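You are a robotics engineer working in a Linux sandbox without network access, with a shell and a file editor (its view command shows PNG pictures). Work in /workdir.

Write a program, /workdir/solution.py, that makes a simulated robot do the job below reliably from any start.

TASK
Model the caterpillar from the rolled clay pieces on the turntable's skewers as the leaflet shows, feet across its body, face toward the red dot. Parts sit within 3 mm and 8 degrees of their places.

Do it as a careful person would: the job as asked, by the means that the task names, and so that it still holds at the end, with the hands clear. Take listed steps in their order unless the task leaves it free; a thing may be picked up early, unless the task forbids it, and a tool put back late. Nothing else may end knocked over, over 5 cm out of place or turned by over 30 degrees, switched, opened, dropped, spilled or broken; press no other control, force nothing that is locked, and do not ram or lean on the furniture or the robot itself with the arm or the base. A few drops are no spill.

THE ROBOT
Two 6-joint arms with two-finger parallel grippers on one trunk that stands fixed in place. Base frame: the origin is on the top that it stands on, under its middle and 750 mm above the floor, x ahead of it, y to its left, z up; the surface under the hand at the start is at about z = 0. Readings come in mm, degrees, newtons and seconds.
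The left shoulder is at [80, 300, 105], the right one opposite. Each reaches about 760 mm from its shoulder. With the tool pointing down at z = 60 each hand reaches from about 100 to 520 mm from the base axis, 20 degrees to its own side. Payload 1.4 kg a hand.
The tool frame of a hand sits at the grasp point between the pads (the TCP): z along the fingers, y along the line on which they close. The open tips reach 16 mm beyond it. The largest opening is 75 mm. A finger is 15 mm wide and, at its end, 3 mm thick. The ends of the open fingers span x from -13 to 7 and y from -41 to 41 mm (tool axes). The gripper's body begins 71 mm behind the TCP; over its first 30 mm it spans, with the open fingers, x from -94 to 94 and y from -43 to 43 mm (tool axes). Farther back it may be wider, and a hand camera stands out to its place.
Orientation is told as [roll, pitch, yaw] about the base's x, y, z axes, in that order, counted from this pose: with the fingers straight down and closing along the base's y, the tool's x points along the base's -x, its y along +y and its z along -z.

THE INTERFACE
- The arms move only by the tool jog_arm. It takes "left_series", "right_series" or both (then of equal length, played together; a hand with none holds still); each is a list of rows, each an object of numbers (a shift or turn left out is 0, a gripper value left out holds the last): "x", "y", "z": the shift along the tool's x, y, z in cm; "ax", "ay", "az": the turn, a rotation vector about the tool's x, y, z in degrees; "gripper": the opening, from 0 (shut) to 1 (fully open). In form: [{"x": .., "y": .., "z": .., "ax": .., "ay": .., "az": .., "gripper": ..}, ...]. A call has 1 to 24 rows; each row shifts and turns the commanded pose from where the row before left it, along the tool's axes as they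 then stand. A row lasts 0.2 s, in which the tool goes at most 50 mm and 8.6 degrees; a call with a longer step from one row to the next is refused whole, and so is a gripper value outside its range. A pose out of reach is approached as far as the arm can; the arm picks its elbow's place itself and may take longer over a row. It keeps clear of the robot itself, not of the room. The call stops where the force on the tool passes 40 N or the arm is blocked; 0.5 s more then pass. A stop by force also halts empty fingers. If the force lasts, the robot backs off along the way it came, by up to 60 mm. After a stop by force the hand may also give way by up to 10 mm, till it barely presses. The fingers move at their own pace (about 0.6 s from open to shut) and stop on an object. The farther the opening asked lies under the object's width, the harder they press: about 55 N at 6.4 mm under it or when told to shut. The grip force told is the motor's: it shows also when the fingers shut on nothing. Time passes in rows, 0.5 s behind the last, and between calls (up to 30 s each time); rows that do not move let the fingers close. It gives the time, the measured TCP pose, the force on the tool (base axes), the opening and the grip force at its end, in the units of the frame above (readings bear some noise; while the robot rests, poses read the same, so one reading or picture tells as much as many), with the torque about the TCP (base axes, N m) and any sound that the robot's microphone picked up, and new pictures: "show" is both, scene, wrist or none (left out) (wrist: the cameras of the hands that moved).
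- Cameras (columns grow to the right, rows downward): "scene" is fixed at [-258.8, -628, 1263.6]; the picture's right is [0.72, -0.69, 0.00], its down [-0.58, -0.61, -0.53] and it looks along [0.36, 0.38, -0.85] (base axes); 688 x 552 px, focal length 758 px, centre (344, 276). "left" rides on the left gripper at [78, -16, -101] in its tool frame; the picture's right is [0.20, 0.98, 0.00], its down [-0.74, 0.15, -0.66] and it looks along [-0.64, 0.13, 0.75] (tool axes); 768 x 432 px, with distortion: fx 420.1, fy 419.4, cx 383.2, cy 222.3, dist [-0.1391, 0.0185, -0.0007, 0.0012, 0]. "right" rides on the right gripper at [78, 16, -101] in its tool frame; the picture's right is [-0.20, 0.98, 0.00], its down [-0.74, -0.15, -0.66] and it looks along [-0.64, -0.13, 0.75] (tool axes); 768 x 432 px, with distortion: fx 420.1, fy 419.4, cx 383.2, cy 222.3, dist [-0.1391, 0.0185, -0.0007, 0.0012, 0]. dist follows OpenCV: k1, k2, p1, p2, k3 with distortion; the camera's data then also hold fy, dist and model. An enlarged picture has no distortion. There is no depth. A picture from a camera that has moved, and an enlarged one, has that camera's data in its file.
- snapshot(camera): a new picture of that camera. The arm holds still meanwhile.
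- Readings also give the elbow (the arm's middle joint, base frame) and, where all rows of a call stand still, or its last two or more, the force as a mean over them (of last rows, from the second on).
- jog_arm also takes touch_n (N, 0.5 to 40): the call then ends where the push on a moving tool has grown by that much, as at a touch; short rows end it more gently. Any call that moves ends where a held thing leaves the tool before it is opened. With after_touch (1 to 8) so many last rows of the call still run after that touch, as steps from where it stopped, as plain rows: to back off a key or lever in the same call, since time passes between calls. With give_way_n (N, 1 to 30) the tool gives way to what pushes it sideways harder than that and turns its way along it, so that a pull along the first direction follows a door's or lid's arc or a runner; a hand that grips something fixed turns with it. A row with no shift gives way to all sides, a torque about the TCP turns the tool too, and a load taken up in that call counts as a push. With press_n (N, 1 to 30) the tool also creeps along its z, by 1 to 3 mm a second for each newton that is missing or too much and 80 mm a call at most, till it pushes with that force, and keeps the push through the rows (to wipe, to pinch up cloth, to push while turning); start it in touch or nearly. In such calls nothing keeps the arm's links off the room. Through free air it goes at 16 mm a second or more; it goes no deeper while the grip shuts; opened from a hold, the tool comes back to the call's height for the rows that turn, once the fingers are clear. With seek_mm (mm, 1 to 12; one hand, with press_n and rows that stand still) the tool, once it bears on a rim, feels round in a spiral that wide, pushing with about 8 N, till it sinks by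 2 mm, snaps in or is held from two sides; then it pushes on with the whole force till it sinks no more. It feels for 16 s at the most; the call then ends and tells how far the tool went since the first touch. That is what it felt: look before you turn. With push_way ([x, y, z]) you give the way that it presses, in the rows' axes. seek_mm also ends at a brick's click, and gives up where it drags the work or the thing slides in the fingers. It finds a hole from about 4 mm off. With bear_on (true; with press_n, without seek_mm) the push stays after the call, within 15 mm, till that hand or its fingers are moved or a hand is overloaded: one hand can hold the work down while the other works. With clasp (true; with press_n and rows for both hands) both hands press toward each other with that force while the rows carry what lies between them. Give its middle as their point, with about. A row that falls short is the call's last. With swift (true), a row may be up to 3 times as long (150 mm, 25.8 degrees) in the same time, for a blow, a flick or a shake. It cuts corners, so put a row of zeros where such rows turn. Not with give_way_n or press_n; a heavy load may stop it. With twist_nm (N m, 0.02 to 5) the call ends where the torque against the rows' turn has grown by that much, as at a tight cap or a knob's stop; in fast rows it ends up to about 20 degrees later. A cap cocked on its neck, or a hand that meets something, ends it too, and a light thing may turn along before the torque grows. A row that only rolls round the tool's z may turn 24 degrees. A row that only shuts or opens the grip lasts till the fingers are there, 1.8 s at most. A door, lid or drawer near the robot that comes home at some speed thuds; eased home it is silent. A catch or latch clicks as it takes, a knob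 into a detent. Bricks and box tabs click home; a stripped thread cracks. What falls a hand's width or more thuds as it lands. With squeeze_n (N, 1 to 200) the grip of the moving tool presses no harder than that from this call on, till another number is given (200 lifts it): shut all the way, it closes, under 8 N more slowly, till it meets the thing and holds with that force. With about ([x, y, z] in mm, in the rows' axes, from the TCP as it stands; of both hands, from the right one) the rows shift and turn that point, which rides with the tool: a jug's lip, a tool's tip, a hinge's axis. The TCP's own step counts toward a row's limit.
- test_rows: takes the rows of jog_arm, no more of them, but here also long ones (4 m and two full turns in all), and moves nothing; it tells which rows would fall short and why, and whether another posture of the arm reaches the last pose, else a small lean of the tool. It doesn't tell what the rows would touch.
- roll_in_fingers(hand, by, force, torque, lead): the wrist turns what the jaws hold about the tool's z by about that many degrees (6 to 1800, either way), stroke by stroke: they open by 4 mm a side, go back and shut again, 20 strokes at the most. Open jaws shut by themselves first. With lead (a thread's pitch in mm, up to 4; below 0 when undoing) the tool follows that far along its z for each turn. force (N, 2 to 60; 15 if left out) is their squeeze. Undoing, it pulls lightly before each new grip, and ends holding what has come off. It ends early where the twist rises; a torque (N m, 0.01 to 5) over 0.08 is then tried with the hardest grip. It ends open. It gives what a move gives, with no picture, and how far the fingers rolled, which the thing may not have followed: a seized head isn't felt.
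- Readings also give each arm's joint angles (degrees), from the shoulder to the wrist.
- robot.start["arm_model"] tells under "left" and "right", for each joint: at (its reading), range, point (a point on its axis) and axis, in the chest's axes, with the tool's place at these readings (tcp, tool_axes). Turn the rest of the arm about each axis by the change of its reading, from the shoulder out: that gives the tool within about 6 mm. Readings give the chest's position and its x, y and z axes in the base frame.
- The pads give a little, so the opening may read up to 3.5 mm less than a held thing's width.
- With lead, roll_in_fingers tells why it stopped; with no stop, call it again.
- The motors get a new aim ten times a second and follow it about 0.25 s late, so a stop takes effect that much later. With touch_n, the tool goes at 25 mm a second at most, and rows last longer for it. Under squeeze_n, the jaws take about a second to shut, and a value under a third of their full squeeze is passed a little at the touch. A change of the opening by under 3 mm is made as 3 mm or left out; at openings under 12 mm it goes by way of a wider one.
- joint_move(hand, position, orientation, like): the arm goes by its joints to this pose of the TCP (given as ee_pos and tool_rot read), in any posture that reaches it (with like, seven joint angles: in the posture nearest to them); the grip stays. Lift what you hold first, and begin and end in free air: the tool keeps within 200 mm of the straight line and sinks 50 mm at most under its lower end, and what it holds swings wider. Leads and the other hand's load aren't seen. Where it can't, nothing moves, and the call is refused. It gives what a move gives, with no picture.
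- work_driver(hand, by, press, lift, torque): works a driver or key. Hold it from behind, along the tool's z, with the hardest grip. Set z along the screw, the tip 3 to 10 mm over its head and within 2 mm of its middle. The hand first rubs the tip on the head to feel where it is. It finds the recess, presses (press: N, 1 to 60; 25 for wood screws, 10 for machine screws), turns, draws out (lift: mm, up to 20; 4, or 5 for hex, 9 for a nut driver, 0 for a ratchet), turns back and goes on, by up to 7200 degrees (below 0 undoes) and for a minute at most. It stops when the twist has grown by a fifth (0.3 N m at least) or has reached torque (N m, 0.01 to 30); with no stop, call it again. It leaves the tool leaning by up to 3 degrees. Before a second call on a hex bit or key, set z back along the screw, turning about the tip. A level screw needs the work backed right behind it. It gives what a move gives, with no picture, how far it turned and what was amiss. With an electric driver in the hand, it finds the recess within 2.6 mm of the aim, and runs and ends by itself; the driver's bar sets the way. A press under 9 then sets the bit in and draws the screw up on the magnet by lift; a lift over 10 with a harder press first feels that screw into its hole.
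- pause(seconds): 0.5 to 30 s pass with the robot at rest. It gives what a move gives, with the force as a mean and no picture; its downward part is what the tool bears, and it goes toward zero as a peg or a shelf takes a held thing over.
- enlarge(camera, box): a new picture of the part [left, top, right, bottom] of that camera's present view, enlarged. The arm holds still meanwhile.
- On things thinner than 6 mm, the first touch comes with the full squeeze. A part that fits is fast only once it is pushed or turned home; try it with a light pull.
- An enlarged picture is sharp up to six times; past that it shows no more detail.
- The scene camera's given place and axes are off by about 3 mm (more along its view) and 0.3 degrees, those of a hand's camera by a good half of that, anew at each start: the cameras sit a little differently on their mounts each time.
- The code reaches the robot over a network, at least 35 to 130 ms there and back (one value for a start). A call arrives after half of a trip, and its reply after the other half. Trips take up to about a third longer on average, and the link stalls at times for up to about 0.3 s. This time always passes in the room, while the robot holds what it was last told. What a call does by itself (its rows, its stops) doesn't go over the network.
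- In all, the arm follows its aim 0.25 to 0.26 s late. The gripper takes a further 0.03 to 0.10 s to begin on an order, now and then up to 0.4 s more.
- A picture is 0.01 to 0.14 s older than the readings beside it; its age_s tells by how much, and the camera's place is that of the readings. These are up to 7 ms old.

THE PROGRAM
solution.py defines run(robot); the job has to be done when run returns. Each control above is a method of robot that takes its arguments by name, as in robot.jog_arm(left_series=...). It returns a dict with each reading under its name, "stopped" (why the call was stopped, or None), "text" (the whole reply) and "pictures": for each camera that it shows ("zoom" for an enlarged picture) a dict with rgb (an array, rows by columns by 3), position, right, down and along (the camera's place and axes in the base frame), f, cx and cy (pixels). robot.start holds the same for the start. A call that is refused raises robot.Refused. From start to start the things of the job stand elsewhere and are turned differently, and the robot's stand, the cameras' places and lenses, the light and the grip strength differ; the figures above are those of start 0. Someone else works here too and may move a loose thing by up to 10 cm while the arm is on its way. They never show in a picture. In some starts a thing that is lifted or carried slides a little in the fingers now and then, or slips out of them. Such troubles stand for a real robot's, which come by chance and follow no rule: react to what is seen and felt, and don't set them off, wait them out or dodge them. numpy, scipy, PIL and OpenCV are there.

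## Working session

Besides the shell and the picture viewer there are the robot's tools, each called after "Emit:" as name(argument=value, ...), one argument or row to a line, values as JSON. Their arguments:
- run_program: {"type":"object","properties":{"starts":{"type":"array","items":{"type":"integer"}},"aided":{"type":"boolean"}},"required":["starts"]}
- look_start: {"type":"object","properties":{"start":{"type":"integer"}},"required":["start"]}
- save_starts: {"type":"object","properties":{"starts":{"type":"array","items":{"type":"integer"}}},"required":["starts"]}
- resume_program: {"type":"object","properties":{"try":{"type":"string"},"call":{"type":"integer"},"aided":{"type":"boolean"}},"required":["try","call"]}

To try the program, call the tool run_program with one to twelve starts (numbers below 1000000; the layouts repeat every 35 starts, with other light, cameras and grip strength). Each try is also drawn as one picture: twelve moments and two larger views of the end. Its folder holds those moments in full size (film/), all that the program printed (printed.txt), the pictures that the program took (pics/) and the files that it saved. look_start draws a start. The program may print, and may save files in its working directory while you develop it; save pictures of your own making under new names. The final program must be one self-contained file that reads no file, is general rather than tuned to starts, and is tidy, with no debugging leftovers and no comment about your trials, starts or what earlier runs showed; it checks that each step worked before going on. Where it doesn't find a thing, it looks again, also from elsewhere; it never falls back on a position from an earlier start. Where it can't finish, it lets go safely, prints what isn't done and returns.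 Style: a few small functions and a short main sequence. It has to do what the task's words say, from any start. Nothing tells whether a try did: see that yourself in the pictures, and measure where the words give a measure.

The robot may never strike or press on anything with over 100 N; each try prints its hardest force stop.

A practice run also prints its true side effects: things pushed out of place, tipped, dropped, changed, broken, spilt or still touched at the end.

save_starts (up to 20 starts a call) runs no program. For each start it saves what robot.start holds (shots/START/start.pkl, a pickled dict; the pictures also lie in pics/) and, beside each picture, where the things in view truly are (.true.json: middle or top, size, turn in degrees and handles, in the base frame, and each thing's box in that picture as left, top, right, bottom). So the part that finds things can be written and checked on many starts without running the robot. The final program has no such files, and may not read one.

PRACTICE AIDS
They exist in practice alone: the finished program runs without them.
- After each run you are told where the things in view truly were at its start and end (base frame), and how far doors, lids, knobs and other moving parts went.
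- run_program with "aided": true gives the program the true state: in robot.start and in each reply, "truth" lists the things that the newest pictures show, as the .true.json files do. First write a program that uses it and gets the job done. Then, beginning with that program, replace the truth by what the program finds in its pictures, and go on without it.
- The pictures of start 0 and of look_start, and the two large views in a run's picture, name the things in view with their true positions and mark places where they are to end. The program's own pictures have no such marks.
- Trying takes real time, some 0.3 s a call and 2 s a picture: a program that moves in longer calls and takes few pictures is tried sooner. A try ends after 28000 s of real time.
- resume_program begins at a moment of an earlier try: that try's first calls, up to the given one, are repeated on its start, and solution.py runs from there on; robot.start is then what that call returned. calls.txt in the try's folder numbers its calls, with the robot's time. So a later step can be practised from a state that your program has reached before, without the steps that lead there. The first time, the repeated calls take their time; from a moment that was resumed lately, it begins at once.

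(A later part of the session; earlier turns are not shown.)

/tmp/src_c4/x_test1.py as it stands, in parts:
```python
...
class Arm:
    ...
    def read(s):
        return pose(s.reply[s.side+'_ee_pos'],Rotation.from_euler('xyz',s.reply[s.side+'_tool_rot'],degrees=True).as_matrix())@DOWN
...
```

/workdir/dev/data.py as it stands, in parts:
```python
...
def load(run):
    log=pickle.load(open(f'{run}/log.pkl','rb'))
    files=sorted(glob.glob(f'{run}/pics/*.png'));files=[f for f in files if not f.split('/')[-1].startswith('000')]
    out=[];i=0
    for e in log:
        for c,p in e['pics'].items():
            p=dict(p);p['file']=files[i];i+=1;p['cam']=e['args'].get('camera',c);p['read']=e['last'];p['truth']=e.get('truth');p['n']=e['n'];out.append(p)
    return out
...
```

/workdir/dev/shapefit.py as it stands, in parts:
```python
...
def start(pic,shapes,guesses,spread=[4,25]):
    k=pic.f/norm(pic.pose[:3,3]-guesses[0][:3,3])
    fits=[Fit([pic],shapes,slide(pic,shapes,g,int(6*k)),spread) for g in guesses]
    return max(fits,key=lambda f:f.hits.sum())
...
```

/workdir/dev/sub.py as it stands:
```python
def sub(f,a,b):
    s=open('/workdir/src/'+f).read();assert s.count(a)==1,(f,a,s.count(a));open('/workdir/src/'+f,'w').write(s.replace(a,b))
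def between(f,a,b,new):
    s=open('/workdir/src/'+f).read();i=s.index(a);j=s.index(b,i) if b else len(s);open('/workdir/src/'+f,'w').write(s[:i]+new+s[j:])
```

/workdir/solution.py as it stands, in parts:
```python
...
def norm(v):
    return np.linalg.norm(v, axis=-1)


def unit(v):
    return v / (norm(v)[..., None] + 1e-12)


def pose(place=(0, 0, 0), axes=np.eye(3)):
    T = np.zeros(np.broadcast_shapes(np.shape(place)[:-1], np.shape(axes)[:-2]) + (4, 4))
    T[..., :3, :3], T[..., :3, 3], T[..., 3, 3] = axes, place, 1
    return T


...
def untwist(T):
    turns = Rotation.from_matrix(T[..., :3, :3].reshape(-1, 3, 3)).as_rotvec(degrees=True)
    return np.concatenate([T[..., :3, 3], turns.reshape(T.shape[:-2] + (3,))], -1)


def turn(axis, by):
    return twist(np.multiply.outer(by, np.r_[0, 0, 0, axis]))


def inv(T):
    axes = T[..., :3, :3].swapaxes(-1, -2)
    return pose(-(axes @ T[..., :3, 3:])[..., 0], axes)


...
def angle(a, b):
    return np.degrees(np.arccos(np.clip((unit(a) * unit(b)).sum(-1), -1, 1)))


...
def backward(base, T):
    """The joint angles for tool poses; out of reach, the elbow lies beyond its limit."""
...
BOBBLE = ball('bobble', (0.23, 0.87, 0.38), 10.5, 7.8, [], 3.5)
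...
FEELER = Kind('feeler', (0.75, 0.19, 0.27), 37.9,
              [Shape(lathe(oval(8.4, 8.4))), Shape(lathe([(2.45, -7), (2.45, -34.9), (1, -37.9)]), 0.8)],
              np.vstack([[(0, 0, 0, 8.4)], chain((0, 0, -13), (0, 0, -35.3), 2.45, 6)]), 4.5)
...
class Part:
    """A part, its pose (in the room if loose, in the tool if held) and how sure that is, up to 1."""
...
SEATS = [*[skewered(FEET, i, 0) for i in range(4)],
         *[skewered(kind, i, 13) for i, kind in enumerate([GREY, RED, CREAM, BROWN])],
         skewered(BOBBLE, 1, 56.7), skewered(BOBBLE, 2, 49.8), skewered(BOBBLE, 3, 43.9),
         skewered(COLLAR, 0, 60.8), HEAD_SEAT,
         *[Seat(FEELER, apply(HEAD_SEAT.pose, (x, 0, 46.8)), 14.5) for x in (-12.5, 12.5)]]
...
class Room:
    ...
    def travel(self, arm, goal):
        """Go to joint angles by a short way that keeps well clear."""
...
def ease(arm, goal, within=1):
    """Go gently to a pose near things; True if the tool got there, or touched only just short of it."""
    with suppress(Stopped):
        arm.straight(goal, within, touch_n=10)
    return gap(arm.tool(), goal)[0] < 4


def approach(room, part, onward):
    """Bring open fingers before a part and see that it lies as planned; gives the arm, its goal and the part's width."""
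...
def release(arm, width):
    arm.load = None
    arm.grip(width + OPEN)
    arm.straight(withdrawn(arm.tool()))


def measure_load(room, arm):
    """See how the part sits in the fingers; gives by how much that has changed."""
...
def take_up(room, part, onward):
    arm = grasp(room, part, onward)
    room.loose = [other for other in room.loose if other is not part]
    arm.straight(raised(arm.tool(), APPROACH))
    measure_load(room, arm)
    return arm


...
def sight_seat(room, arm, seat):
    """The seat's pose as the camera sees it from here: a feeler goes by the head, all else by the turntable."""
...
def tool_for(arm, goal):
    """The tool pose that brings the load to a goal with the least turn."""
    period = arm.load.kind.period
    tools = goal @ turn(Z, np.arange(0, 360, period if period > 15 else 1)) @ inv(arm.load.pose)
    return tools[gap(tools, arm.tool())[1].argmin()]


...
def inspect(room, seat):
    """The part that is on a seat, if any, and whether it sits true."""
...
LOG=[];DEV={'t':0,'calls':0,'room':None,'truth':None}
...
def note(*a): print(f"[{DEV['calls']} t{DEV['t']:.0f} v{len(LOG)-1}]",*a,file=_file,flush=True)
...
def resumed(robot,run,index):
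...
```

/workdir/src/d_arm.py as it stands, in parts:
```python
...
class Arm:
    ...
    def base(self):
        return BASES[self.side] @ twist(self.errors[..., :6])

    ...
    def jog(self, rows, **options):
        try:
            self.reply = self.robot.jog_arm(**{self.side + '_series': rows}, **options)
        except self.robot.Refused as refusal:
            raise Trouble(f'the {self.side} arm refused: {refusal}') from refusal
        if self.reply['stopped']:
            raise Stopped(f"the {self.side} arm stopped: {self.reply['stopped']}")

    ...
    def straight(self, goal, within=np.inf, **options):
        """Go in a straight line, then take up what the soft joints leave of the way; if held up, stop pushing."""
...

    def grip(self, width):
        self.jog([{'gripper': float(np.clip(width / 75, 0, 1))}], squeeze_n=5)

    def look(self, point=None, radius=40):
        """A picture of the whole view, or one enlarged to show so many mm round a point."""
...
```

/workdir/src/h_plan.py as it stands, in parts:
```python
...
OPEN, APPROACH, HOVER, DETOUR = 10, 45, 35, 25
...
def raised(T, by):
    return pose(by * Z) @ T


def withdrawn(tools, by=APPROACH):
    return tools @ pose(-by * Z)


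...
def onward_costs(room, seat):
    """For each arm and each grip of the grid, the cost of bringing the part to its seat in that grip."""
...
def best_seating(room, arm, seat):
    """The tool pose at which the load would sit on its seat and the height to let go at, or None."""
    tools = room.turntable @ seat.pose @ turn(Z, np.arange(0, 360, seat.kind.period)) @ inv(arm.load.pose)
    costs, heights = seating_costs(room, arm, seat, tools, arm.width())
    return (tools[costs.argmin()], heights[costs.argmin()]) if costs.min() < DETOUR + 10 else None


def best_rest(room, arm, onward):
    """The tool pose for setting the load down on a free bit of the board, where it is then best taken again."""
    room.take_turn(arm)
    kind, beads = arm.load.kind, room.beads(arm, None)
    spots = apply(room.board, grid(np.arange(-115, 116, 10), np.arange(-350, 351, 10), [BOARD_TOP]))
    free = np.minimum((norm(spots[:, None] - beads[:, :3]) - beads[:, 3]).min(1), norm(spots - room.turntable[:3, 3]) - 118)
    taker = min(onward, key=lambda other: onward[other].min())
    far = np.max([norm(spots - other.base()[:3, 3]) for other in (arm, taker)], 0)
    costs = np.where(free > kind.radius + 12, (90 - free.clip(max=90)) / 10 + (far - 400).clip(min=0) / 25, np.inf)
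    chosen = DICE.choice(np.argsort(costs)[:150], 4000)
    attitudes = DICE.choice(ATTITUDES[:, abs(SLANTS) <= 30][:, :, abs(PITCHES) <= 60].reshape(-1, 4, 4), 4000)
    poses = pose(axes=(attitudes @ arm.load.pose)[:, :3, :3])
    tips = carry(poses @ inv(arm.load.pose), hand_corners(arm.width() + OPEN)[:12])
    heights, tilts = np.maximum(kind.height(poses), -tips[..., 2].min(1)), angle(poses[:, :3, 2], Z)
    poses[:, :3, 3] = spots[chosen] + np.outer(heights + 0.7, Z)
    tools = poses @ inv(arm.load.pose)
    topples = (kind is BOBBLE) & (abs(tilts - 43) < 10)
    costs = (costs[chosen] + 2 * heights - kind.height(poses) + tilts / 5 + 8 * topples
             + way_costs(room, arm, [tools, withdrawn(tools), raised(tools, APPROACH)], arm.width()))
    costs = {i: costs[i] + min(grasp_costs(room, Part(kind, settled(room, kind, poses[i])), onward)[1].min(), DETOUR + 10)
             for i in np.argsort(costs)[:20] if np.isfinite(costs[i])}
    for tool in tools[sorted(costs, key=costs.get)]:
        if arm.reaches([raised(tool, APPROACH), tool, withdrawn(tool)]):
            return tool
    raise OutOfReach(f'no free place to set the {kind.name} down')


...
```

View /workdir/viz/m.png

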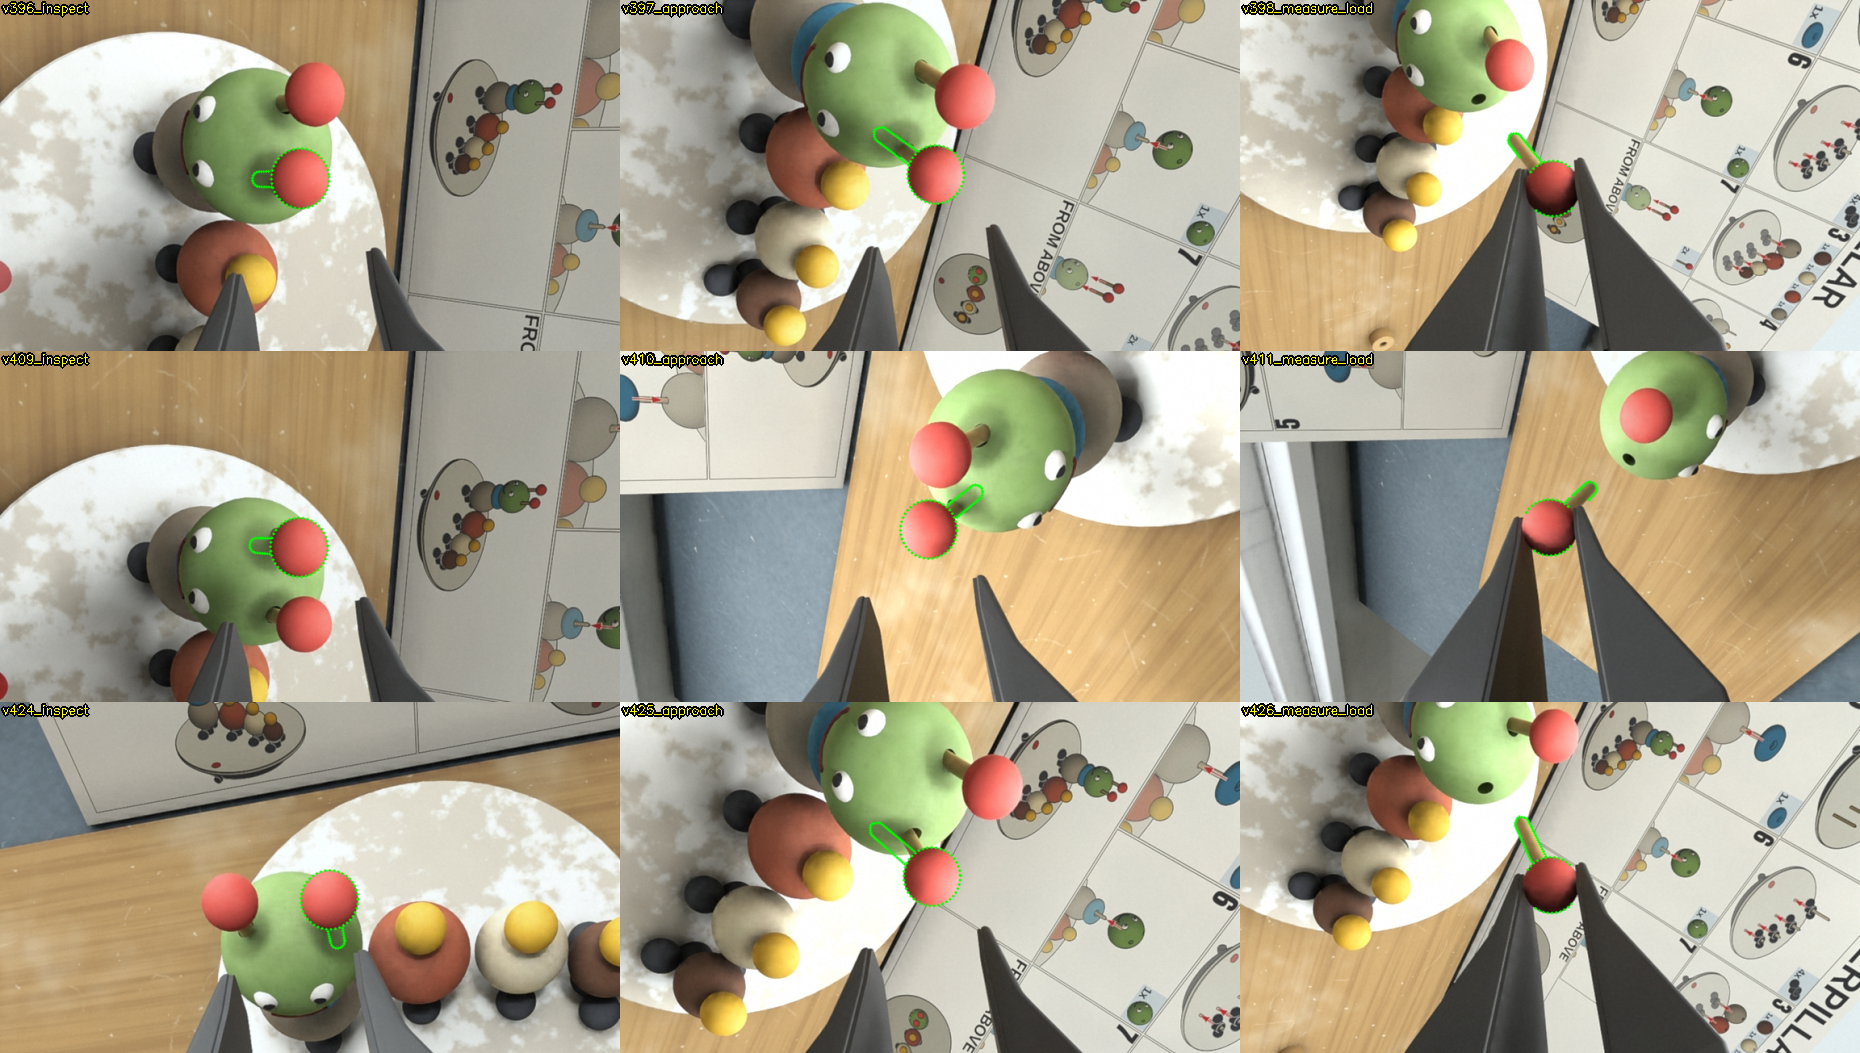

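```bash
cd /workdir && cat > /tmp/e1.py <<'E'
exec(open('/workdir/dev/sub.py').read())
sub('d_arm.py',"""    def grip(self, width):
        self.jog([{'gripper': float(np.clip(width / 75, 0, 1))}], squeeze_n=5)""","""    def grip(self, width, squeeze=5):
        self.jog([{'gripper': float(np.clip(width / 75, 0, 1))}], squeeze_n=squeeze)""")
sub('h_plan.py',"""    topples = (kind is BOBBLE) & (abs(tilts - 43) < 10)
    costs = (costs[chosen] + 2 * heights - kind.height(poses) + tilts / 5 + 8 * topples
""","""    rolls = (kind is BOBBLE) & (tilts > 33) & (abs(tilts - 55) > 3) & (abs(tilts - 77) > 3)  # elsewhere it lies still
    costs = (costs[chosen] + 2 * heights - kind.height(poses) + tilts / 5 + 10 * rolls
""")
E
python3 /tmp/e1.py; cat > /tmp/z_test21.py <<'E'

def tilts(room):
    H=[t for t in DEV['truth'] if 'head' in t['name']][0]
    F=sorted([t for t in DEV['truth'] if 'feeler' in t['name'] and 165<t['centre'][2]<186],key=lambda t:-t['centre'][1])
    return [t['tilt'] for t in F]
def let_go(arm,cage):
    w=arm.width();arm.load=None
    if cage: arm.grip(w+3.2);note('cage width',w,arm.width())
    release(arm,w)
def restand(room,seat,part,squeeze,cage,lift):
    part=Part(FEELER,pose(part.pose[:3,3]),0.9)
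    arm,tool,width=approach(room,part,onward_costs(room,seat))
    goal=sight_seat(room,arm,seat)
    off=(goal-part.pose)[:3,3]*[1,1,0];tool=pose(off*min(1,1.5/norm(off)))@tool
    arm.straight(withdrawn(tool,20),2);ease(arm,tool,0.8);arm.grip(0,squeeze)
    arm.load=Part(FEELER,inv(arm.tool())@part.pose);arm.load.pose[1,3]=0
    try: measure_load(room,arm)
    except Trouble: pass
    a=tilts(room)
    knob=(arm.tool()@arm.load.pose)[:3,3];z=unit(knob-goal[:3,3]+31*Z)
    arm.load.pose=inv(arm.tool())@pose(knob)@turn(unit(np.cross(Z,z)),angle(Z,z))
    goal[2,3]=knob[2]
    ease(arm,raised(tool_for(arm,goal),lift),0.5)
    arm.look(goal[:3,3],40);b=tilts(room)
    let_go(arm,cage);return a,b
def again(room,seat,part,squeeze,cage,lift):
    room.built.remove(seat);part=Part(FEELER,pose(part.pose[:3,3]),0.9)
    arm=take_up(room,part,onward_costs(room,seat));a=tilts(room)
    arm.grip(0,squeeze)
    tool,height=best_seating(room,arm,seat)
    room.travel(arm,backward(arm.base(),raised(tool,seat.depth+HOVER)))
    measure_load(room,arm);goal=sight_seat(room,arm,seat)
    arm.straight(raised(tool_for(arm,goal),seat.depth+10),1.5);measure_load(room,arm)
    tool=tool_for(arm,goal);arm.straight(raised(tool,seat.depth+3),0.6)
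    ease(arm,raised(tool,lift),0.7);arm.look(goal[:3,3],40);b=tilts(room)
    room.built.append(seat);let_go(arm,cage);return a,b
def run(robot):
    name='020_start7' if robot.start['t']<1500 else '020_start37'
    room=resumed(robot,name,-1)
    V=[(restand,1.5,True,1),(again,5,True,1.5),(restand,5,True,1),(again,1.5,True,1.5),(restand,1.5,False,1),(again,1.5,False,1.5)]
    try:
        for i in range(42):
            seats=SEATS[13:];parts=[]
            part,_=inspect(room,seats[0]);before=tilts(room)
            k=int(np.argmax(before)) if max(before)>3 else i%2
            if k: part,_=inspect(room,seats[1])
            f,*opt=V[i%6]
            r=f(room,seats[k],part,*opt)
            part,_=inspect(room,seats[k]);after=tilts(room)
            s=f'{f.__name__} {opt} k{k} {before} {r} {after} {untwist(inv(DEV["goal"])@part.pose)[:2]}';note('RESULT',s)
    except Exception: note(traceback.format_exc());print(traceback.format_exc()[-600:])
    pickle.dump(LOG,open('log.pkl','wb'))
E
./mk.sh; cat /tmp/z_test21.py >> solution.py; tail -2 runs/020_start7/calls.txt runs/020_start37/calls.txt
```

```text
1635 solution.py
tail: option used in invalid context -- 2
```

```bash
cd /workdir; ls; cat mk.sh; wc -l src/*; cat /tmp/z_test21.py; tail -n2 runs/020_start7/calls.txt runs/020_start37/calls.txt
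```

```text
dev
mk.sh
pics
runs
shots
solution.py
src
start0
viz
#!/bin/sh
cd /workdir
if [ "$1" = final ]; then cat src/[a-w]_*.py > solution.py; else cat src/[a-w]_*.py src/y_dev.py > solution.py; fi
python3 -c "import ast;ast.parse(open('solution.py').read())"; wc -l solution.py
  127 src/a_geo.py
  167 src/b_vision.py
  154 src/c_models.py
  170 src/d_arm.py
  145 src/e_room.py
   84 src/f_find.py
  187 src/g_survey.py
  168 src/h_plan.py
  347 src/i_task.py
   86 src/y_dev.py
 1635 total

def tilts(room):
    H=[t for t in DEV['truth'] if 'head' in t['name']][0]
    F=sorted([t for t in DEV['truth'] if 'feeler' in t['name'] and 165<t['centre'][2]<186],key=lambda t:-t['centre'][1])
    return [t['tilt'] for t in F]
def let_go(arm,cage):
    w=arm.width();arm.load=None
    if cage: arm.grip(w+3.2);note('cage width',w,arm.width())
    release(arm,w)
def restand(room,seat,part,squeeze,cage,lift):
    part=Part(FEELER,pose(part.pose[:3,3]),0.9)
    arm,tool,width=approach(room,part,onward_costs(room,seat))
    goal=sight_seat(room,arm,seat)
    off=(goal-part.pose)[:3,3]*[1,1,0];tool=pose(off*min(1,1.5/norm(off)))@tool
    arm.straight(withdrawn(tool,20),2);ease(arm,tool,0.8);arm.grip(0,squeeze)
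    arm.load=Part(FEELER,inv(arm.tool())@part.pose);arm.load.pose[1,3]=0
    try: measure_load(room,arm)
    except Trouble: pass
    a=tilts(room)
    knob=(arm.tool()@arm.load.pose)[:3,3];z=unit(knob-goal[:3,3]+31*Z)
    arm.load.pose=inv(arm.tool())@pose(knob)@turn(unit(np.cross(Z,z)),angle(Z,z))
    goal[2,3]=knob[2]
    ease(arm,raised(tool_for(arm,goal),lift),0.5)
    arm.look(goal[:3,3],40);b=tilts(room)
    let_go(arm,cage);return a,b
def again(room,seat,part,squeeze,cage,lift):
    room.built.remove(seat);part=Part(FEELER,pose(part.pose[:3,3]),0.9)
    arm=take_up(room,part,onward_costs(room,seat));a=tilts(room)
    arm.grip(0,squeeze)
    tool,height=best_seating(room,arm,seat)
    room.travel(arm,backward(arm.base(),raised(tool,seat.depth+HOVER)))
    measure_load(room,arm);goal=sight_seat(room,arm,seat)
    arm.straight(raised(tool_for(arm,goal),seat.depth+10),1.5);measure_load(room,arm)
    tool=tool_for(arm,goal);arm.straight(raised(tool,seat.depth+3),0.6)
    ease(arm,raised(tool,lift),0.7);arm.look(goal[:3,3],40);b=tilts(room)
    room.built.append(seat);let_go(arm,cage);return a,b
def run(robot):
    name='020_start7' if robot.start['t']<1500 else '020_start37'
    room=resumed(robot,name,-1)
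    V=[(restand,1.5,True,1),(again,5,True,1.5),(restand,5,True,1),(again,1.5,True,1.5),(restand,1.5,False,1),(again,1.5,False,1.5)]
    try:
        for i in range(42):
            seats=SEATS[13:];parts=[]
            part,_=inspect(room,seats[0]);before=tilts(room)
            k=int(np.argmax(before)) if max(before)>3 else i%2
            if k: part,_=inspect(room,seats[1])
            f,*opt=V[i%6]
            r=f(room,seats[k],part,*opt)
            part,_=inspect(room,seats[k]);after=tilts(room)
            s=f'{f.__name__} {opt} k{k} {before} {r} {after} {untwist(inv(DEV["goal"])@part.pose)[:2]}';note('RESULT',s)
    except Exception: note(traceback.format_exc());print(traceback.format_exc()[-600:])
    pickle.dump(LOG,open('log.pkl','wb'))
==> runs/020_start7/calls.txt <==
923 1267.7 s enlarge
924 1272.8 s jog_arm

==> runs/020_start37/calls.txt <==
1763 2470.7 s enlarge
1764 2475.2 s jog_arm
```

```bash
cd /workdir; cat src/a_geo.py src/b_vision.py src/c_models.py
```

```text
"""Model the clay caterpillar on the turntable's skewers.

The hand cameras do all the seeing: models of the things are fitted to the edges in their pictures. Views of the
turntable first teach each arm how its readings are off. Then each part in the leaflet's order is found, taken (and
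regripped if it lies the wrong way), threaded on and inspected. The steps are at the end of this file.
"""
from contextlib import suppress
from copy import copy

import cv2
import numpy as np
from scipy.spatial import ConvexHull
from scipy.spatial.transform import Rotation

# ---------------------------------------------------------------- geometry
# Lengths are mm and angles degrees; a pose is a 4 x 4 matrix, or a stack of them.

X, Y, Z = np.eye(3)
DICE = np.random.default_rng(0)


def norm(v):
    return np.linalg.norm(v, axis=-1)


def unit(v):
    return v / (norm(v)[..., None] + 1e-12)


def pose(place=(0, 0, 0), axes=np.eye(3)):
    T = np.zeros(np.broadcast_shapes(np.shape(place)[:-1], np.shape(axes)[:-2]) + (4, 4))
    T[..., :3, :3], T[..., :3, 3], T[..., 3, 3] = axes, place, 1
    return T


def twist(v):
    """The pose for a shift and a rotation vector, six numbers."""
    v = np.asarray(v, float)
    axes = Rotation.from_rotvec(np.radians(v[..., 3:]).reshape(-1, 3)).as_matrix()
    return pose(v[..., :3], axes.reshape(v.shape[:-1] + (3, 3)))


def untwist(T):
    turns = Rotation.from_matrix(T[..., :3, :3].reshape(-1, 3, 3)).as_rotvec(degrees=True)
    return np.concatenate([T[..., :3, 3], turns.reshape(T.shape[:-2] + (3,))], -1)


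def turn(axis, by):
    return twist(np.multiply.outer(by, np.r_[0, 0, 0, axis]))


def inv(T):
    axes = T[..., :3, :3].swapaxes(-1, -2)
    return pose(-(axes @ T[..., :3, 3:])[..., 0], axes)


def apply(T, points):
    points = np.asarray(points, float)
    moved = np.atleast_2d(points) @ T[..., :3, :3].swapaxes(-1, -2) + T[..., None, :3, 3]
    return moved[..., 0, :] if points.ndim == 1 else moved


def grid(*ranges):
    return np.stack(np.meshgrid(*ranges, indexing='ij'), -1).reshape(-1, len(ranges))


def angle(a, b):
    return np.degrees(np.arccos(np.clip((unit(a) * unit(b)).sum(-1), -1, 1)))


def gap(A, B):
    """Distance and angle between two poses."""
    v = untwist(inv(A) @ B)
    return norm(v[..., :3]), norm(v[..., 3:])


# ---------------------------------------------------------------- kinematics

DOWN = turn(Y, 180)
TOOL = DOWN @ pose([44, 0, 166.4])
BASES = {'left': pose([60, 300, 105]), 'right': pose([60, -300, 105])}
LINKS = [((0, 0, 0), Z, 0), ((20, 0, 0), Y, 0), ((0, 0, 264), Y, 90),
         ((245, 0, 60), Y, 90), ((0, 0, -74), X, 0), ((0, 0, 0), Z, 0)]
LOWEST = np.array([-148, -88, 2, -88, -88, -118])
HIGHEST = np.array([148, 118, 175, 88, 88, 118])


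def link_poses(base, q):
    poses = []
    for i, (offset, axis, zero) in enumerate(LINKS):
        base = base @ pose(offset) @ turn(axis, q[..., i] - zero)
        poses.append(base)
    return poses


def forward(base, q):
    return link_poses(base, q)[-1] @ TOOL


def backward(base, T):
    """The joint angles for tool poses; out of reach, the elbow lies beyond its limit."""
    wrist = inv(base) @ T @ inv(TOOL)
    x, y, z = np.moveaxis(wrist[..., :3, 3], -1, 0)
    yaw = np.degrees(np.arctan2(y, x))
    wrist = turn(Z, -yaw) @ wrist
    side = -np.degrees(np.arcsin(np.clip(wrist[..., 1, 2], -1, 1)))
    pitch = np.arctan2(wrist[..., 0, 2], wrist[..., 2, 2])
    out, up = np.hypot(x, y) - 20 + 74 * np.sin(pitch), z + 74 * np.cos(pitch)
    bend = np.arccos(np.clip((out ** 2 + up ** 2 - 264 ** 2 - 252.24 ** 2) / (2 * 264 * 252.24), -1, 1))
    shoulder = np.degrees(np.arctan2(out, up) - np.arctan2(252.24 * np.sin(bend), 264 + 252.24 * np.cos(bend)))
    elbow = np.where(bend > 0.2, np.degrees(bend) + 13.76, -90)
    wrist = turn(X, -side) @ turn(Y, -np.degrees(pitch)) @ wrist
    roll = np.degrees(np.arctan2(wrist[..., 1, 0], wrist[..., 0, 0]))
    return np.stack([yaw, shoulder, elbow, np.degrees(pitch) + 180 - shoulder - elbow, side, roll], -1)


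def joint_room(q):
    return np.minimum(q - LOWEST, HIGHEST - q).min(-1)


def gravity_torques(q):
    links = link_poses(pose(), q)
    masses = [(1, 1.3, (0, 0, 132)), (2, 1.0, (122, 0, 30)), (4, 0.45, (0, 0, 0)), (5, 1.0, (0, 0, -50))]
    return np.stack([
        sum((np.cross(apply(links[k], at) - links[j][..., :3, 3], -9.81e-3 * kg * Z)
             * (links[j][..., :3, :3] @ LINKS[j][1])).sum(-1) for k, kg, at in masses if k >= j)
        for j in range(6)], -1)


# ---------------------------------------------------------------- fitting models to pictures

def lathe(profile, at=(0, 0, 0), count=48):
    """The points of (radius, height) rings round the z axis."""
    a = np.arange(count) * 2 * np.pi / count
    return np.vstack([np.c_[r * np.cos(a), r * np.sin(a), np.full(count, z)] for r, z in profile]) + at


def oval(radius, half_height, floor=-np.inf):
    return [(radius * np.cos(a), max(floor, half_height * np.sin(a)))
            for a in np.linspace(-np.pi / 2, np.pi / 2, 33)]


BEARINGS = np.vstack([lathe([(np.cos(a), np.sin(a)) for a in np.radians([-60, -30, 0, 30, 60])], count=16), Z, -Z])


class Shape:
    """A convex solid, or a flat mark that shows only from the side it is facing."""

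    def __init__(self, points, spacing=1.4, facing=None):
        self.points, self.spacing, self.facing = np.asarray(points, float), spacing, facing
        self.faces = BEARINGS
        if facing is None and len(points) <= 64:
            self.faces = unit(np.unique(ConvexHull(points).equations[:, :3].round(4), axis=0))
        self.extent = (self.points @ self.faces.T).max(0)

    def hides(self, eye, points, margin=0):
        along = (points - eye) @ self.faces.T + 1e-9
        t = (self.extent + margin - self.faces @ eye) / along
        return np.where(along < 0, t, 0).max(1) < np.where(along > 0, t, 1).min(1).clip(max=1)

    def distance(self, points):
        """A lower bound of the distance from the solid."""
        away = norm(points - points.clip(self.points.min(0), self.points.max(0)))
        near = away < 70
        beyond = (points[near] @ self.faces.T - self.extent).max(-1)
        away[near] = np.where(beyond > 0, np.maximum(away[near], beyond), beyond)
        return away


def sample(image, pixels, how=cv2.INTER_LINEAR):
    count = pixels.size // 2
    rows = np.resize(np.float32(pixels), (count // 512 + 1, 512, 2))
    values = cv2.remap(image, rows, None, how, borderMode=cv2.BORDER_REPLICATE)
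    return values.reshape(-1, *image.shape[2:])[:count].reshape(pixels.shape[:-1] + image.shape[2:])


class Picture:
    def __init__(self, shot, place, blockers=(), cast=0):
        self.rgb, self.pose, self.blockers = shot['rgb'], place, list(blockers)
        self.f, self.centre = shot['f'], np.array([shot['cx'], shot['cy']])
        blurred = cv2.GaussianBlur(np.float32(self.rgb) / 255, (0, 0), 0.8 if self.f < 600 else 1.2)
        self.lab = cv2.cvtColor(blurred, cv2.COLOR_RGB2Lab)
        self.grain = 0.15 + np.median(norm(self.lab[2::4, ::4] - self.lab[:-2:4, ::4]))
        ratios = -np.diff(np.log(cv2.GaussianBlur(np.float32(self.rgb), (0, 0), 1.5) + 3))
        self.tints = np.float32(np.dstack([ratios, self.lab[..., 0] / 200]) - cast)  # log R/G, log G/B, lightness

    def behind(self, shapes, T):
        """The same picture, with what these solids cover taken as hidden."""
        other = copy(self)
        other.blockers = self.blockers + [(shapes, T)]
        return other

    def pixels(self, points):
        seen = apply(inv(self.pose), points)
        return seen[..., :2] / np.maximum(seen[..., 2:], 1) * self.f + self.centre

    def rays(self, pixels):
        flat = (pixels - self.centre) / self.f
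        return unit(np.concatenate([flat, np.ones_like(flat[..., :1])], -1)) @ self.pose[:3, :3].T

    def shows(self, points):
        pixels = self.pixels(points)
        shown = ((pixels > 3) & (pixels < np.array(self.rgb.shape[1::-1]) - 4)).all(-1)
        for shapes, T in self.blockers:
            for shape in shapes:
                shown &= ~shape.hides(apply(inv(T), self.pose[:3, 3]), apply(inv(T), points), 1)
        return shown

    def scale(self, point):
        return self.f / norm(point - self.pose[:3, 3])

    def contrast(self, pixels, normals, reach):
        """The change of colour along short lines through the pixels."""
        steps = np.arange(-reach - 1, reach + 1.1, 0.5)
        colours = sample(self.lab, pixels[:, None] + normals[:, None] * steps[:, None], cv2.INTER_CUBIC)
        return steps[2:-2], norm(colours[:, 4:] - colours[:, :-4])


def outline(picture, shapes, T):
    """Visible points on the model's contours, their outward normals in the picture and their shapes' numbers."""
    eye, rows = apply(inv(T), picture.pose[:3, 3]), [np.zeros((0, 6))]
    for i, shape in enumerate(shapes):
        if shape.facing is not None and unit(eye - shape.points.mean(0)) @ shape.facing < 0.3:
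            continue
        pixels = picture.pixels(apply(T, shape.points))
        hull = cv2.convexHull(np.float32(pixels), returnPoints=False)[:, 0]
        hull = np.r_[hull, hull[0]]
        sides = np.diff(pixels[hull], axis=0)
        way = np.r_[0, np.cumsum(norm(sides) + 1e-9)]
        at = np.arange(0.01, way[-1], shape.spacing * min(picture.scale(apply(T, shape.points[0])), 50))
        points = np.transpose([np.interp(at, way, c) for c in shape.points[hull].T])
        normals = unit(sides)[np.searchsorted(way, at) - 1][:, ::-1] * [1, -1]
        shown = picture.shows(apply(T, points))
        for other in shapes:
            if other is not shape and other.facing is None:
                shown &= ~other.hides(eye, points, 0 if shape.facing is None else -3.5)
        rows.append(np.c_[points, normals, np.full(len(at), i)][shown])
    rows = np.vstack(rows)
    return rows[:, :3], rows[:, 3:5], rows[:, 5].astype(int)


def nearest_edges(picture, pixels, normals, reach):
    steps, change = picture.contrast(pixels, normals, reach)
    before, middle, after = change[:, :-2], change[:, 1:-1], change[:, 2:]
    peaks = middle * ((middle >= before) & (middle > after))
    best = np.arange(len(pixels)), np.argmax(peaks / (peaks + 12) * np.exp(-(steps[1:-1] / reach) ** 2), 1)
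    fine = 0.25 * (before - after)[best] / np.minimum((before + after - 2 * middle)[best], -1e-6)
    sharpness = (peaks[best] - np.percentile(change, 30, 1)).clip(min=0) / picture.grain
    return pixels + normals * (steps[1:-1][best[1]] + fine.clip(-0.5, 0.5))[:, None], sharpness


def slide(picture, shapes, T, reach):
    """Shift the model across the view, by up to so many pixels, to where it best meets edges."""
    points, normals, _ = outline(picture, shapes, T)
    if len(points) < 10:
        return T
    steps, change = picture.contrast(picture.pixels(apply(T, points)), normals, reach * 1.5)
    shifts = grid(*[np.arange(-reach, reach + 1)] * 2)
    index = np.rint((shifts @ normals.T - steps[0]) * 2).astype(int).clip(0, len(steps) - 1)
    best = shifts[np.argmax((change / (change + 10))[np.arange(len(points)), index].sum(1))]
    depth = apply(inv(picture.pose) @ T, points.mean(0))[2]
    return pose(picture.pose[:3, :2] @ best * depth / picture.f) @ T


class Fit:
    """The pose at which a model's contours lie on the edges of some pictures, near a first guess."""

    def __init__(self, pictures, shapes, guess, spread, reaches=(12, 8, 5, 3, 3), start=None):
        self.pose, prior = guess if start is None else start, np.diag(1 / np.repeat(spread, 6 // len(spread)) ** 2.0)
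        self.certainty, self.hits, self.numbers = prior, np.zeros(0, bool), np.zeros(0, int)
        for reach in reaches:
            contours = [(picture, *outline(picture, shapes, self.pose)) for picture in pictures]
            matches = [(picture, points, normals, numbers,
                        *nearest_edges(picture, picture.pixels(apply(self.pose, points)), normals, reach))
                       for picture, points, normals, numbers in contours if len(points)]
            for scale in reach / np.arange(3, 7) if matches else ():
                slopes, misses, strength, self.numbers = map(np.concatenate, zip(*[self.misses(*m) for m in matches]))
                weights = strength / (strength + 4) / (1 + (misses / scale) ** 2) ** 2 / (2 * scale) ** 2
                self.certainty = slopes.T @ (slopes * weights[:, None]) + prior
                pull = slopes.T @ (weights * misses) - prior @ untwist(inv(guess) @ self.pose)
                self.pose = self.pose @ twist(np.linalg.solve(self.certainty, pull))
                self.hits = (abs(misses) < reach / 3) & (strength > 1.5)
        self.marks = sum(self.hits[self.numbers == i].sum() > max(9, 0.65 * np.sum(self.numbers == i))
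                         for i, shape in enumerate(shapes) if shape.facing is not None)
        self.score = self.hits.sum() - 0.45 * len(self.hits)
        self.quality = self.hits.sum() / max(len(self.hits), 25)

    def misses(self, picture, points, normals, numbers, edges, strength):
        relative = inv(picture.pose) @ self.pose
        seen = apply(relative, points)
        flat = seen[:, :2] / seen[:, 2:]
        slopes = np.c_[normals, -(normals * flat).sum(1)] * picture.f / seen[:, 2:] @ relative[:3, :3]
        return (np.c_[slopes, np.radians(np.cross(points, slopes))],
                ((edges - flat * picture.f - picture.centre) * normals).sum(1), strength, numbers)


# ---------------------------------------------------------------- the things
# Shapes serve for seeing them; beads, rows of (x, y, z, radius), for keeping clear of them.

def chain(start, end, radius, count):
    return np.c_[np.linspace(start, end, count), np.full(count, radius)]


def carry(T, beads):
    moved = apply(T, beads[:, :3])
    return np.concatenate([moved, np.broadcast_to(beads[:, 3:], moved.shape[:-1] + (1,))], -1)


def ring(radius, at, facing, spacing=1):
    return Shape(lathe([(radius, 0)], at), spacing, facing)


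FINGER = np.array([(16, -5, 3), (-12, -29, 7), (-33, -46, 14), (-62, -94, 22)])  # z, back edge's x, thickness
HAND_BEADS = np.vstack([chain((-44, 0, -100), (-44, 0, -200), 34, 4), chain((-10, 0, -122), (60, 0, -114), 16, 4),
                        chain((88, -17, -110), (88, 17, -110), 20, 2), chain((-85, -25, -100), (-85, 25, -100), 16, 3)])


def hand_shapes(width):
    sections = [grid([back, 7], [width / 2, width / 2 + thick], [z]) for z, back, thick in FINGER]
    fingers = [Shape(np.vstack(pair) * [1, side, 1]) for pair in zip(sections, sections[1:]) for side in (1, -1)]
    return fingers + [Shape(grid([-94, 9], np.array([-1, 1]) * max(56, width / 2 + 25), [-62, -95]))]


def hand_corners(width):
    z = np.array([16, 11, 5, -3, -12, -33, -62, -95])
    backs, thicks = (np.interp(-z, -FINGER[:, 0], FINGER[:, i]) for i in (1, 2))
    return np.vstack([grid([back, (back + 7) / 2, 7], np.outer([1, -1], [width / 2, width / 2 + thick]).ravel(), [h],
                           [(16 - h) / 20]) for h, back, thick in zip(z, backs, thicks)])


BOARD_TOP, TURNTABLE_TOP = 10, 46
WOOD = np.array([0.24, 0.39, 0.29])
DOT = np.array([0, -91.9, 0.2])
SKEWERS = np.array([(-57.7, -3.7, 92), (-7.7, 6.3, 66.9), (37.1, 2.2, 60.6), (75, -7.9, 54.6)])
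TURNTABLE = [Shape(lathe([(111.2, -0.4)], count=360), 4, Z), ring(7.9, DOT, Z, 2.2),
             *[Shape(lathe([(2.35, 0), (2.35, h - 3), (1, h)], (x, y, 0), 24), 1.6) for x, y, h in SKEWERS]]
TURNTABLE_SOLID = Shape(lathe([(115, 0), (115, -36)], count=16))
SKEWER_BEADS = np.vstack([chain((x, y, 2), (x, y, h - 2), 2.6, int(h / 5)) for x, y, h in SKEWERS])
HOLDERS = [(29, -275, 0), (29, -335, 0)]
HOLDER_BEADS = np.vstack([np.c_[lathe([(6.5, 19.5)], at, 8), np.full(8, 5.5)] for at in HOLDERS])
BOARD = [Shape(grid([-160, 160], [-400, 400], [BOARD_TOP]), 10, Z),
         *[ring(radius, np.add(at, 24 * Z), Z, 2) for at in HOLDERS for radius in (3, 11)]]
BOARD_SOLID = Shape(grid([-160, 160], [-400, 400], [0, BOARD_TOP]))
LEAFLET = [Shape([(0, -210, 0), (0, 210, 0), (145, 210, 265), (145, -210, 265)], 8, unit(np.array([-265, 0, 145])))]
LEAFLET_SOLID = Shape(np.vstack([grid([0, 193], [-210, 210], [0]), grid([138, 150], [-210, 210], [265])]))
WALL_SOLID = Shape(grid([205, 400], [-1500, 1500], [0, 1500]))
MAST_SOLIDS = [Shape(lathe([(49, 0), (49, 40), (44, 75)], count=16)),
               Shape(np.vstack([lathe([(26, 60)], count=12), lathe([(26, 600)], (-180, 0, 0), 12)]))]


class Kind:
    """A sort of part. Its origin is where the fingers pinch it, and its z axis runs up the hole."""

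    def __init__(self, name, tint, foot, shapes, beads, tip_room, period=15):
        self.name, self.tint, self.foot, self.shapes, self.period = name, np.array(tint), foot, shapes, period
        self.beads = np.array(beads, float)
        self.radius = (norm(self.beads[:, :3]) + self.beads[:, 3]).max()
        self.girth, self.tip_room = min(self.radius, 2.5 * self.beads[0, 3]), tip_room
        self.solids = [shape for shape in shapes if shape.facing is None]
        self.skin = np.vstack([shape.points[::3] for shape in self.solids])
        marks = [(shape.points.mean(0), shape) for shape in shapes if shape.facing is not None]
        self.circles = np.array([[*bead, 0, 0, 0] for bead in self.beads]
                                + [[*at, norm(shape.points - at).max(), *shape.facing] for at, shape in marks])

    def height(self, poses):
        """How far the part reaches below its origin."""
        return -(poses[..., 2, :3] @ self.skin.T).min(-1)

    def difference(self, A, B):
        """The angle between two attitudes, but for spins that make no odds."""
        spin = angle(A[..., :3, 1], B[..., :3, 1]) + self.period / 2
        return np.maximum(angle(A[..., :3, 2], B[..., :3, 2]), abs(spin % self.period - self.period / 2))


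def funnel(height):
    way = np.sign(height)
    return [ring(5.05, (0, 0, height), way * Z), ring(3, (0, 0, height - 2 * way), way * Z)]


def top_hole(radius, x=0):
    rim = lathe([(3, 0)], (x, 0, 0))
    rim[:, 2] = np.sqrt(radius ** 2 - norm(rim) ** 2)
    return Shape(rim, 0.8, unit(rim.mean(0)))


def eyeball(azimuth):
    T = turn(Z, azimuth) @ turn(X, 70.5)
    return Shape(apply(T, lathe(oval(4.45, 2.6, 0), (0, 0, 25.1), 24)), 1, unit(T[:3, 2] + Z / 7))


def ball(name, tint, radius, foot, marks, tip_room=8, period=15):
    shapes = [Shape(lathe(oval(radius, radius, -foot)), radius / 10), *funnel(-foot), *marks]
    return Kind(name, tint, foot, shapes, [(0, 0, 0, radius)], tip_room, period)


GREY = ball('grey ball', (0.09, 0.13, 0.37), 25, 23.1, [top_hole(25)])
RED = ball('red ball', (0.57, 0.3, 0.28), 23, 21.1, [top_hole(23)])
CREAM = ball('cream ball', (0.05, 0.15, 0.45), 20, 17.2, [top_hole(20)])
BROWN = ball('brown ball', (0.34, 0.24, 0.22), 17, 14.4, [top_hole(17)])
BOBBLE = ball('bobble', (0.23, 0.87, 0.38), 10.5, 7.8, [], 3.5)
HEAD = ball('head', (-0.13, 0.51, 0.36), 26, 24, [top_hole(26, 12.5), top_hole(26, -12.5), eyeball(25), eyeball(-25)], 8, 360)
COLLAR = Kind('collar', (-0.49, -0.17, 0.31), 5.5,
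              [Shape(lathe([(14.5 + r, z) for r, z in oval(5.5, 5.5)]), 2), *funnel(5.5), *funnel(-5.5)],
              np.c_[lathe([(14.5, 0)], count=12), np.full(12, 5.5)], 2.5)
FEET = Kind('feet', (0.02, -0.02, 0.2), 6.5,
            [Shape(lathe([(9.4, 6.5), (9.8, 6.1), (9.8, -6.1), (9.4, -6.5)])), ring(9.6, (0, 0, 6.5), Z, 3),
             ring(3, (0, 0, 6.5), Z), ring(9.6, (0, 0, -6.5), -Z, 3), *funnel(-6.5),
             *[Shape(lathe(oval(9.45, 7.45, -5.45), (0, y, -1.05))) for y in (17.45, -17.45)],
             *[ring(6.45, (0, y, -6.5), -Z, 2) for y in (17.45, -17.45)]],
            [(0, 17.5, -1, 9), (0, 0, 0, 9.8), (0, -17.5, -1, 9)], 3.5, 180)
FEELER = Kind('feeler', (0.75, 0.19, 0.27), 37.9,
              [Shape(lathe(oval(8.4, 8.4))), Shape(lathe([(2.45, -7), (2.45, -34.9), (1, -37.9)]), 0.8)],
              np.vstack([[(0, 0, 0, 8.4)], chain((0, 0, -13), (0, 0, -35.3), 2.45, 6)]), 4.5)
KINDS = [FEET, GREY, RED, CREAM, BROWN, BOBBLE, COLLAR, HEAD, FEELER]


class Part:
    """A part, its pose (in the room if loose, in the tool if held) and how sure that is, up to 1."""

    def __init__(self, kind, place, score=1):
        self.kind, self.pose, self.score = kind, place, score

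    def examined(self):
        return self.score == 1

    def beads(self):
        return carry(self.pose, self.kind.beads if self.examined() else np.array([[0, 0, 0, self.kind.girth]]))


class Seat(Part):
    """Where a part belongs on the turntable, and by how much it is then threaded on."""

    def __init__(self, kind, place, depth):
        super().__init__(kind, pose(place))
        self.depth = depth


def skewered(kind, skewer, bottom):
    x, y, tip = SKEWERS[skewer]
    return Seat(kind, (x, y, bottom + kind.foot), tip - bottom)


HEAD_SEAT = skewered(HEAD, 0, 71.8)
SEATS = [*[skewered(FEET, i, 0) for i in range(4)],
         *[skewered(kind, i, 13) for i, kind in enumerate([GREY, RED, CREAM, BROWN])],
         skewered(BOBBLE, 1, 56.7), skewered(BOBBLE, 2, 49.8), skewered(BOBBLE, 3, 43.9),
         skewered(COLLAR, 0, 60.8), HEAD_SEAT,
         *[Seat(FEELER, apply(HEAD_SEAT.pose, (x, 0, 46.8)), 14.5) for x in (-12.5, 12.5)]]
```

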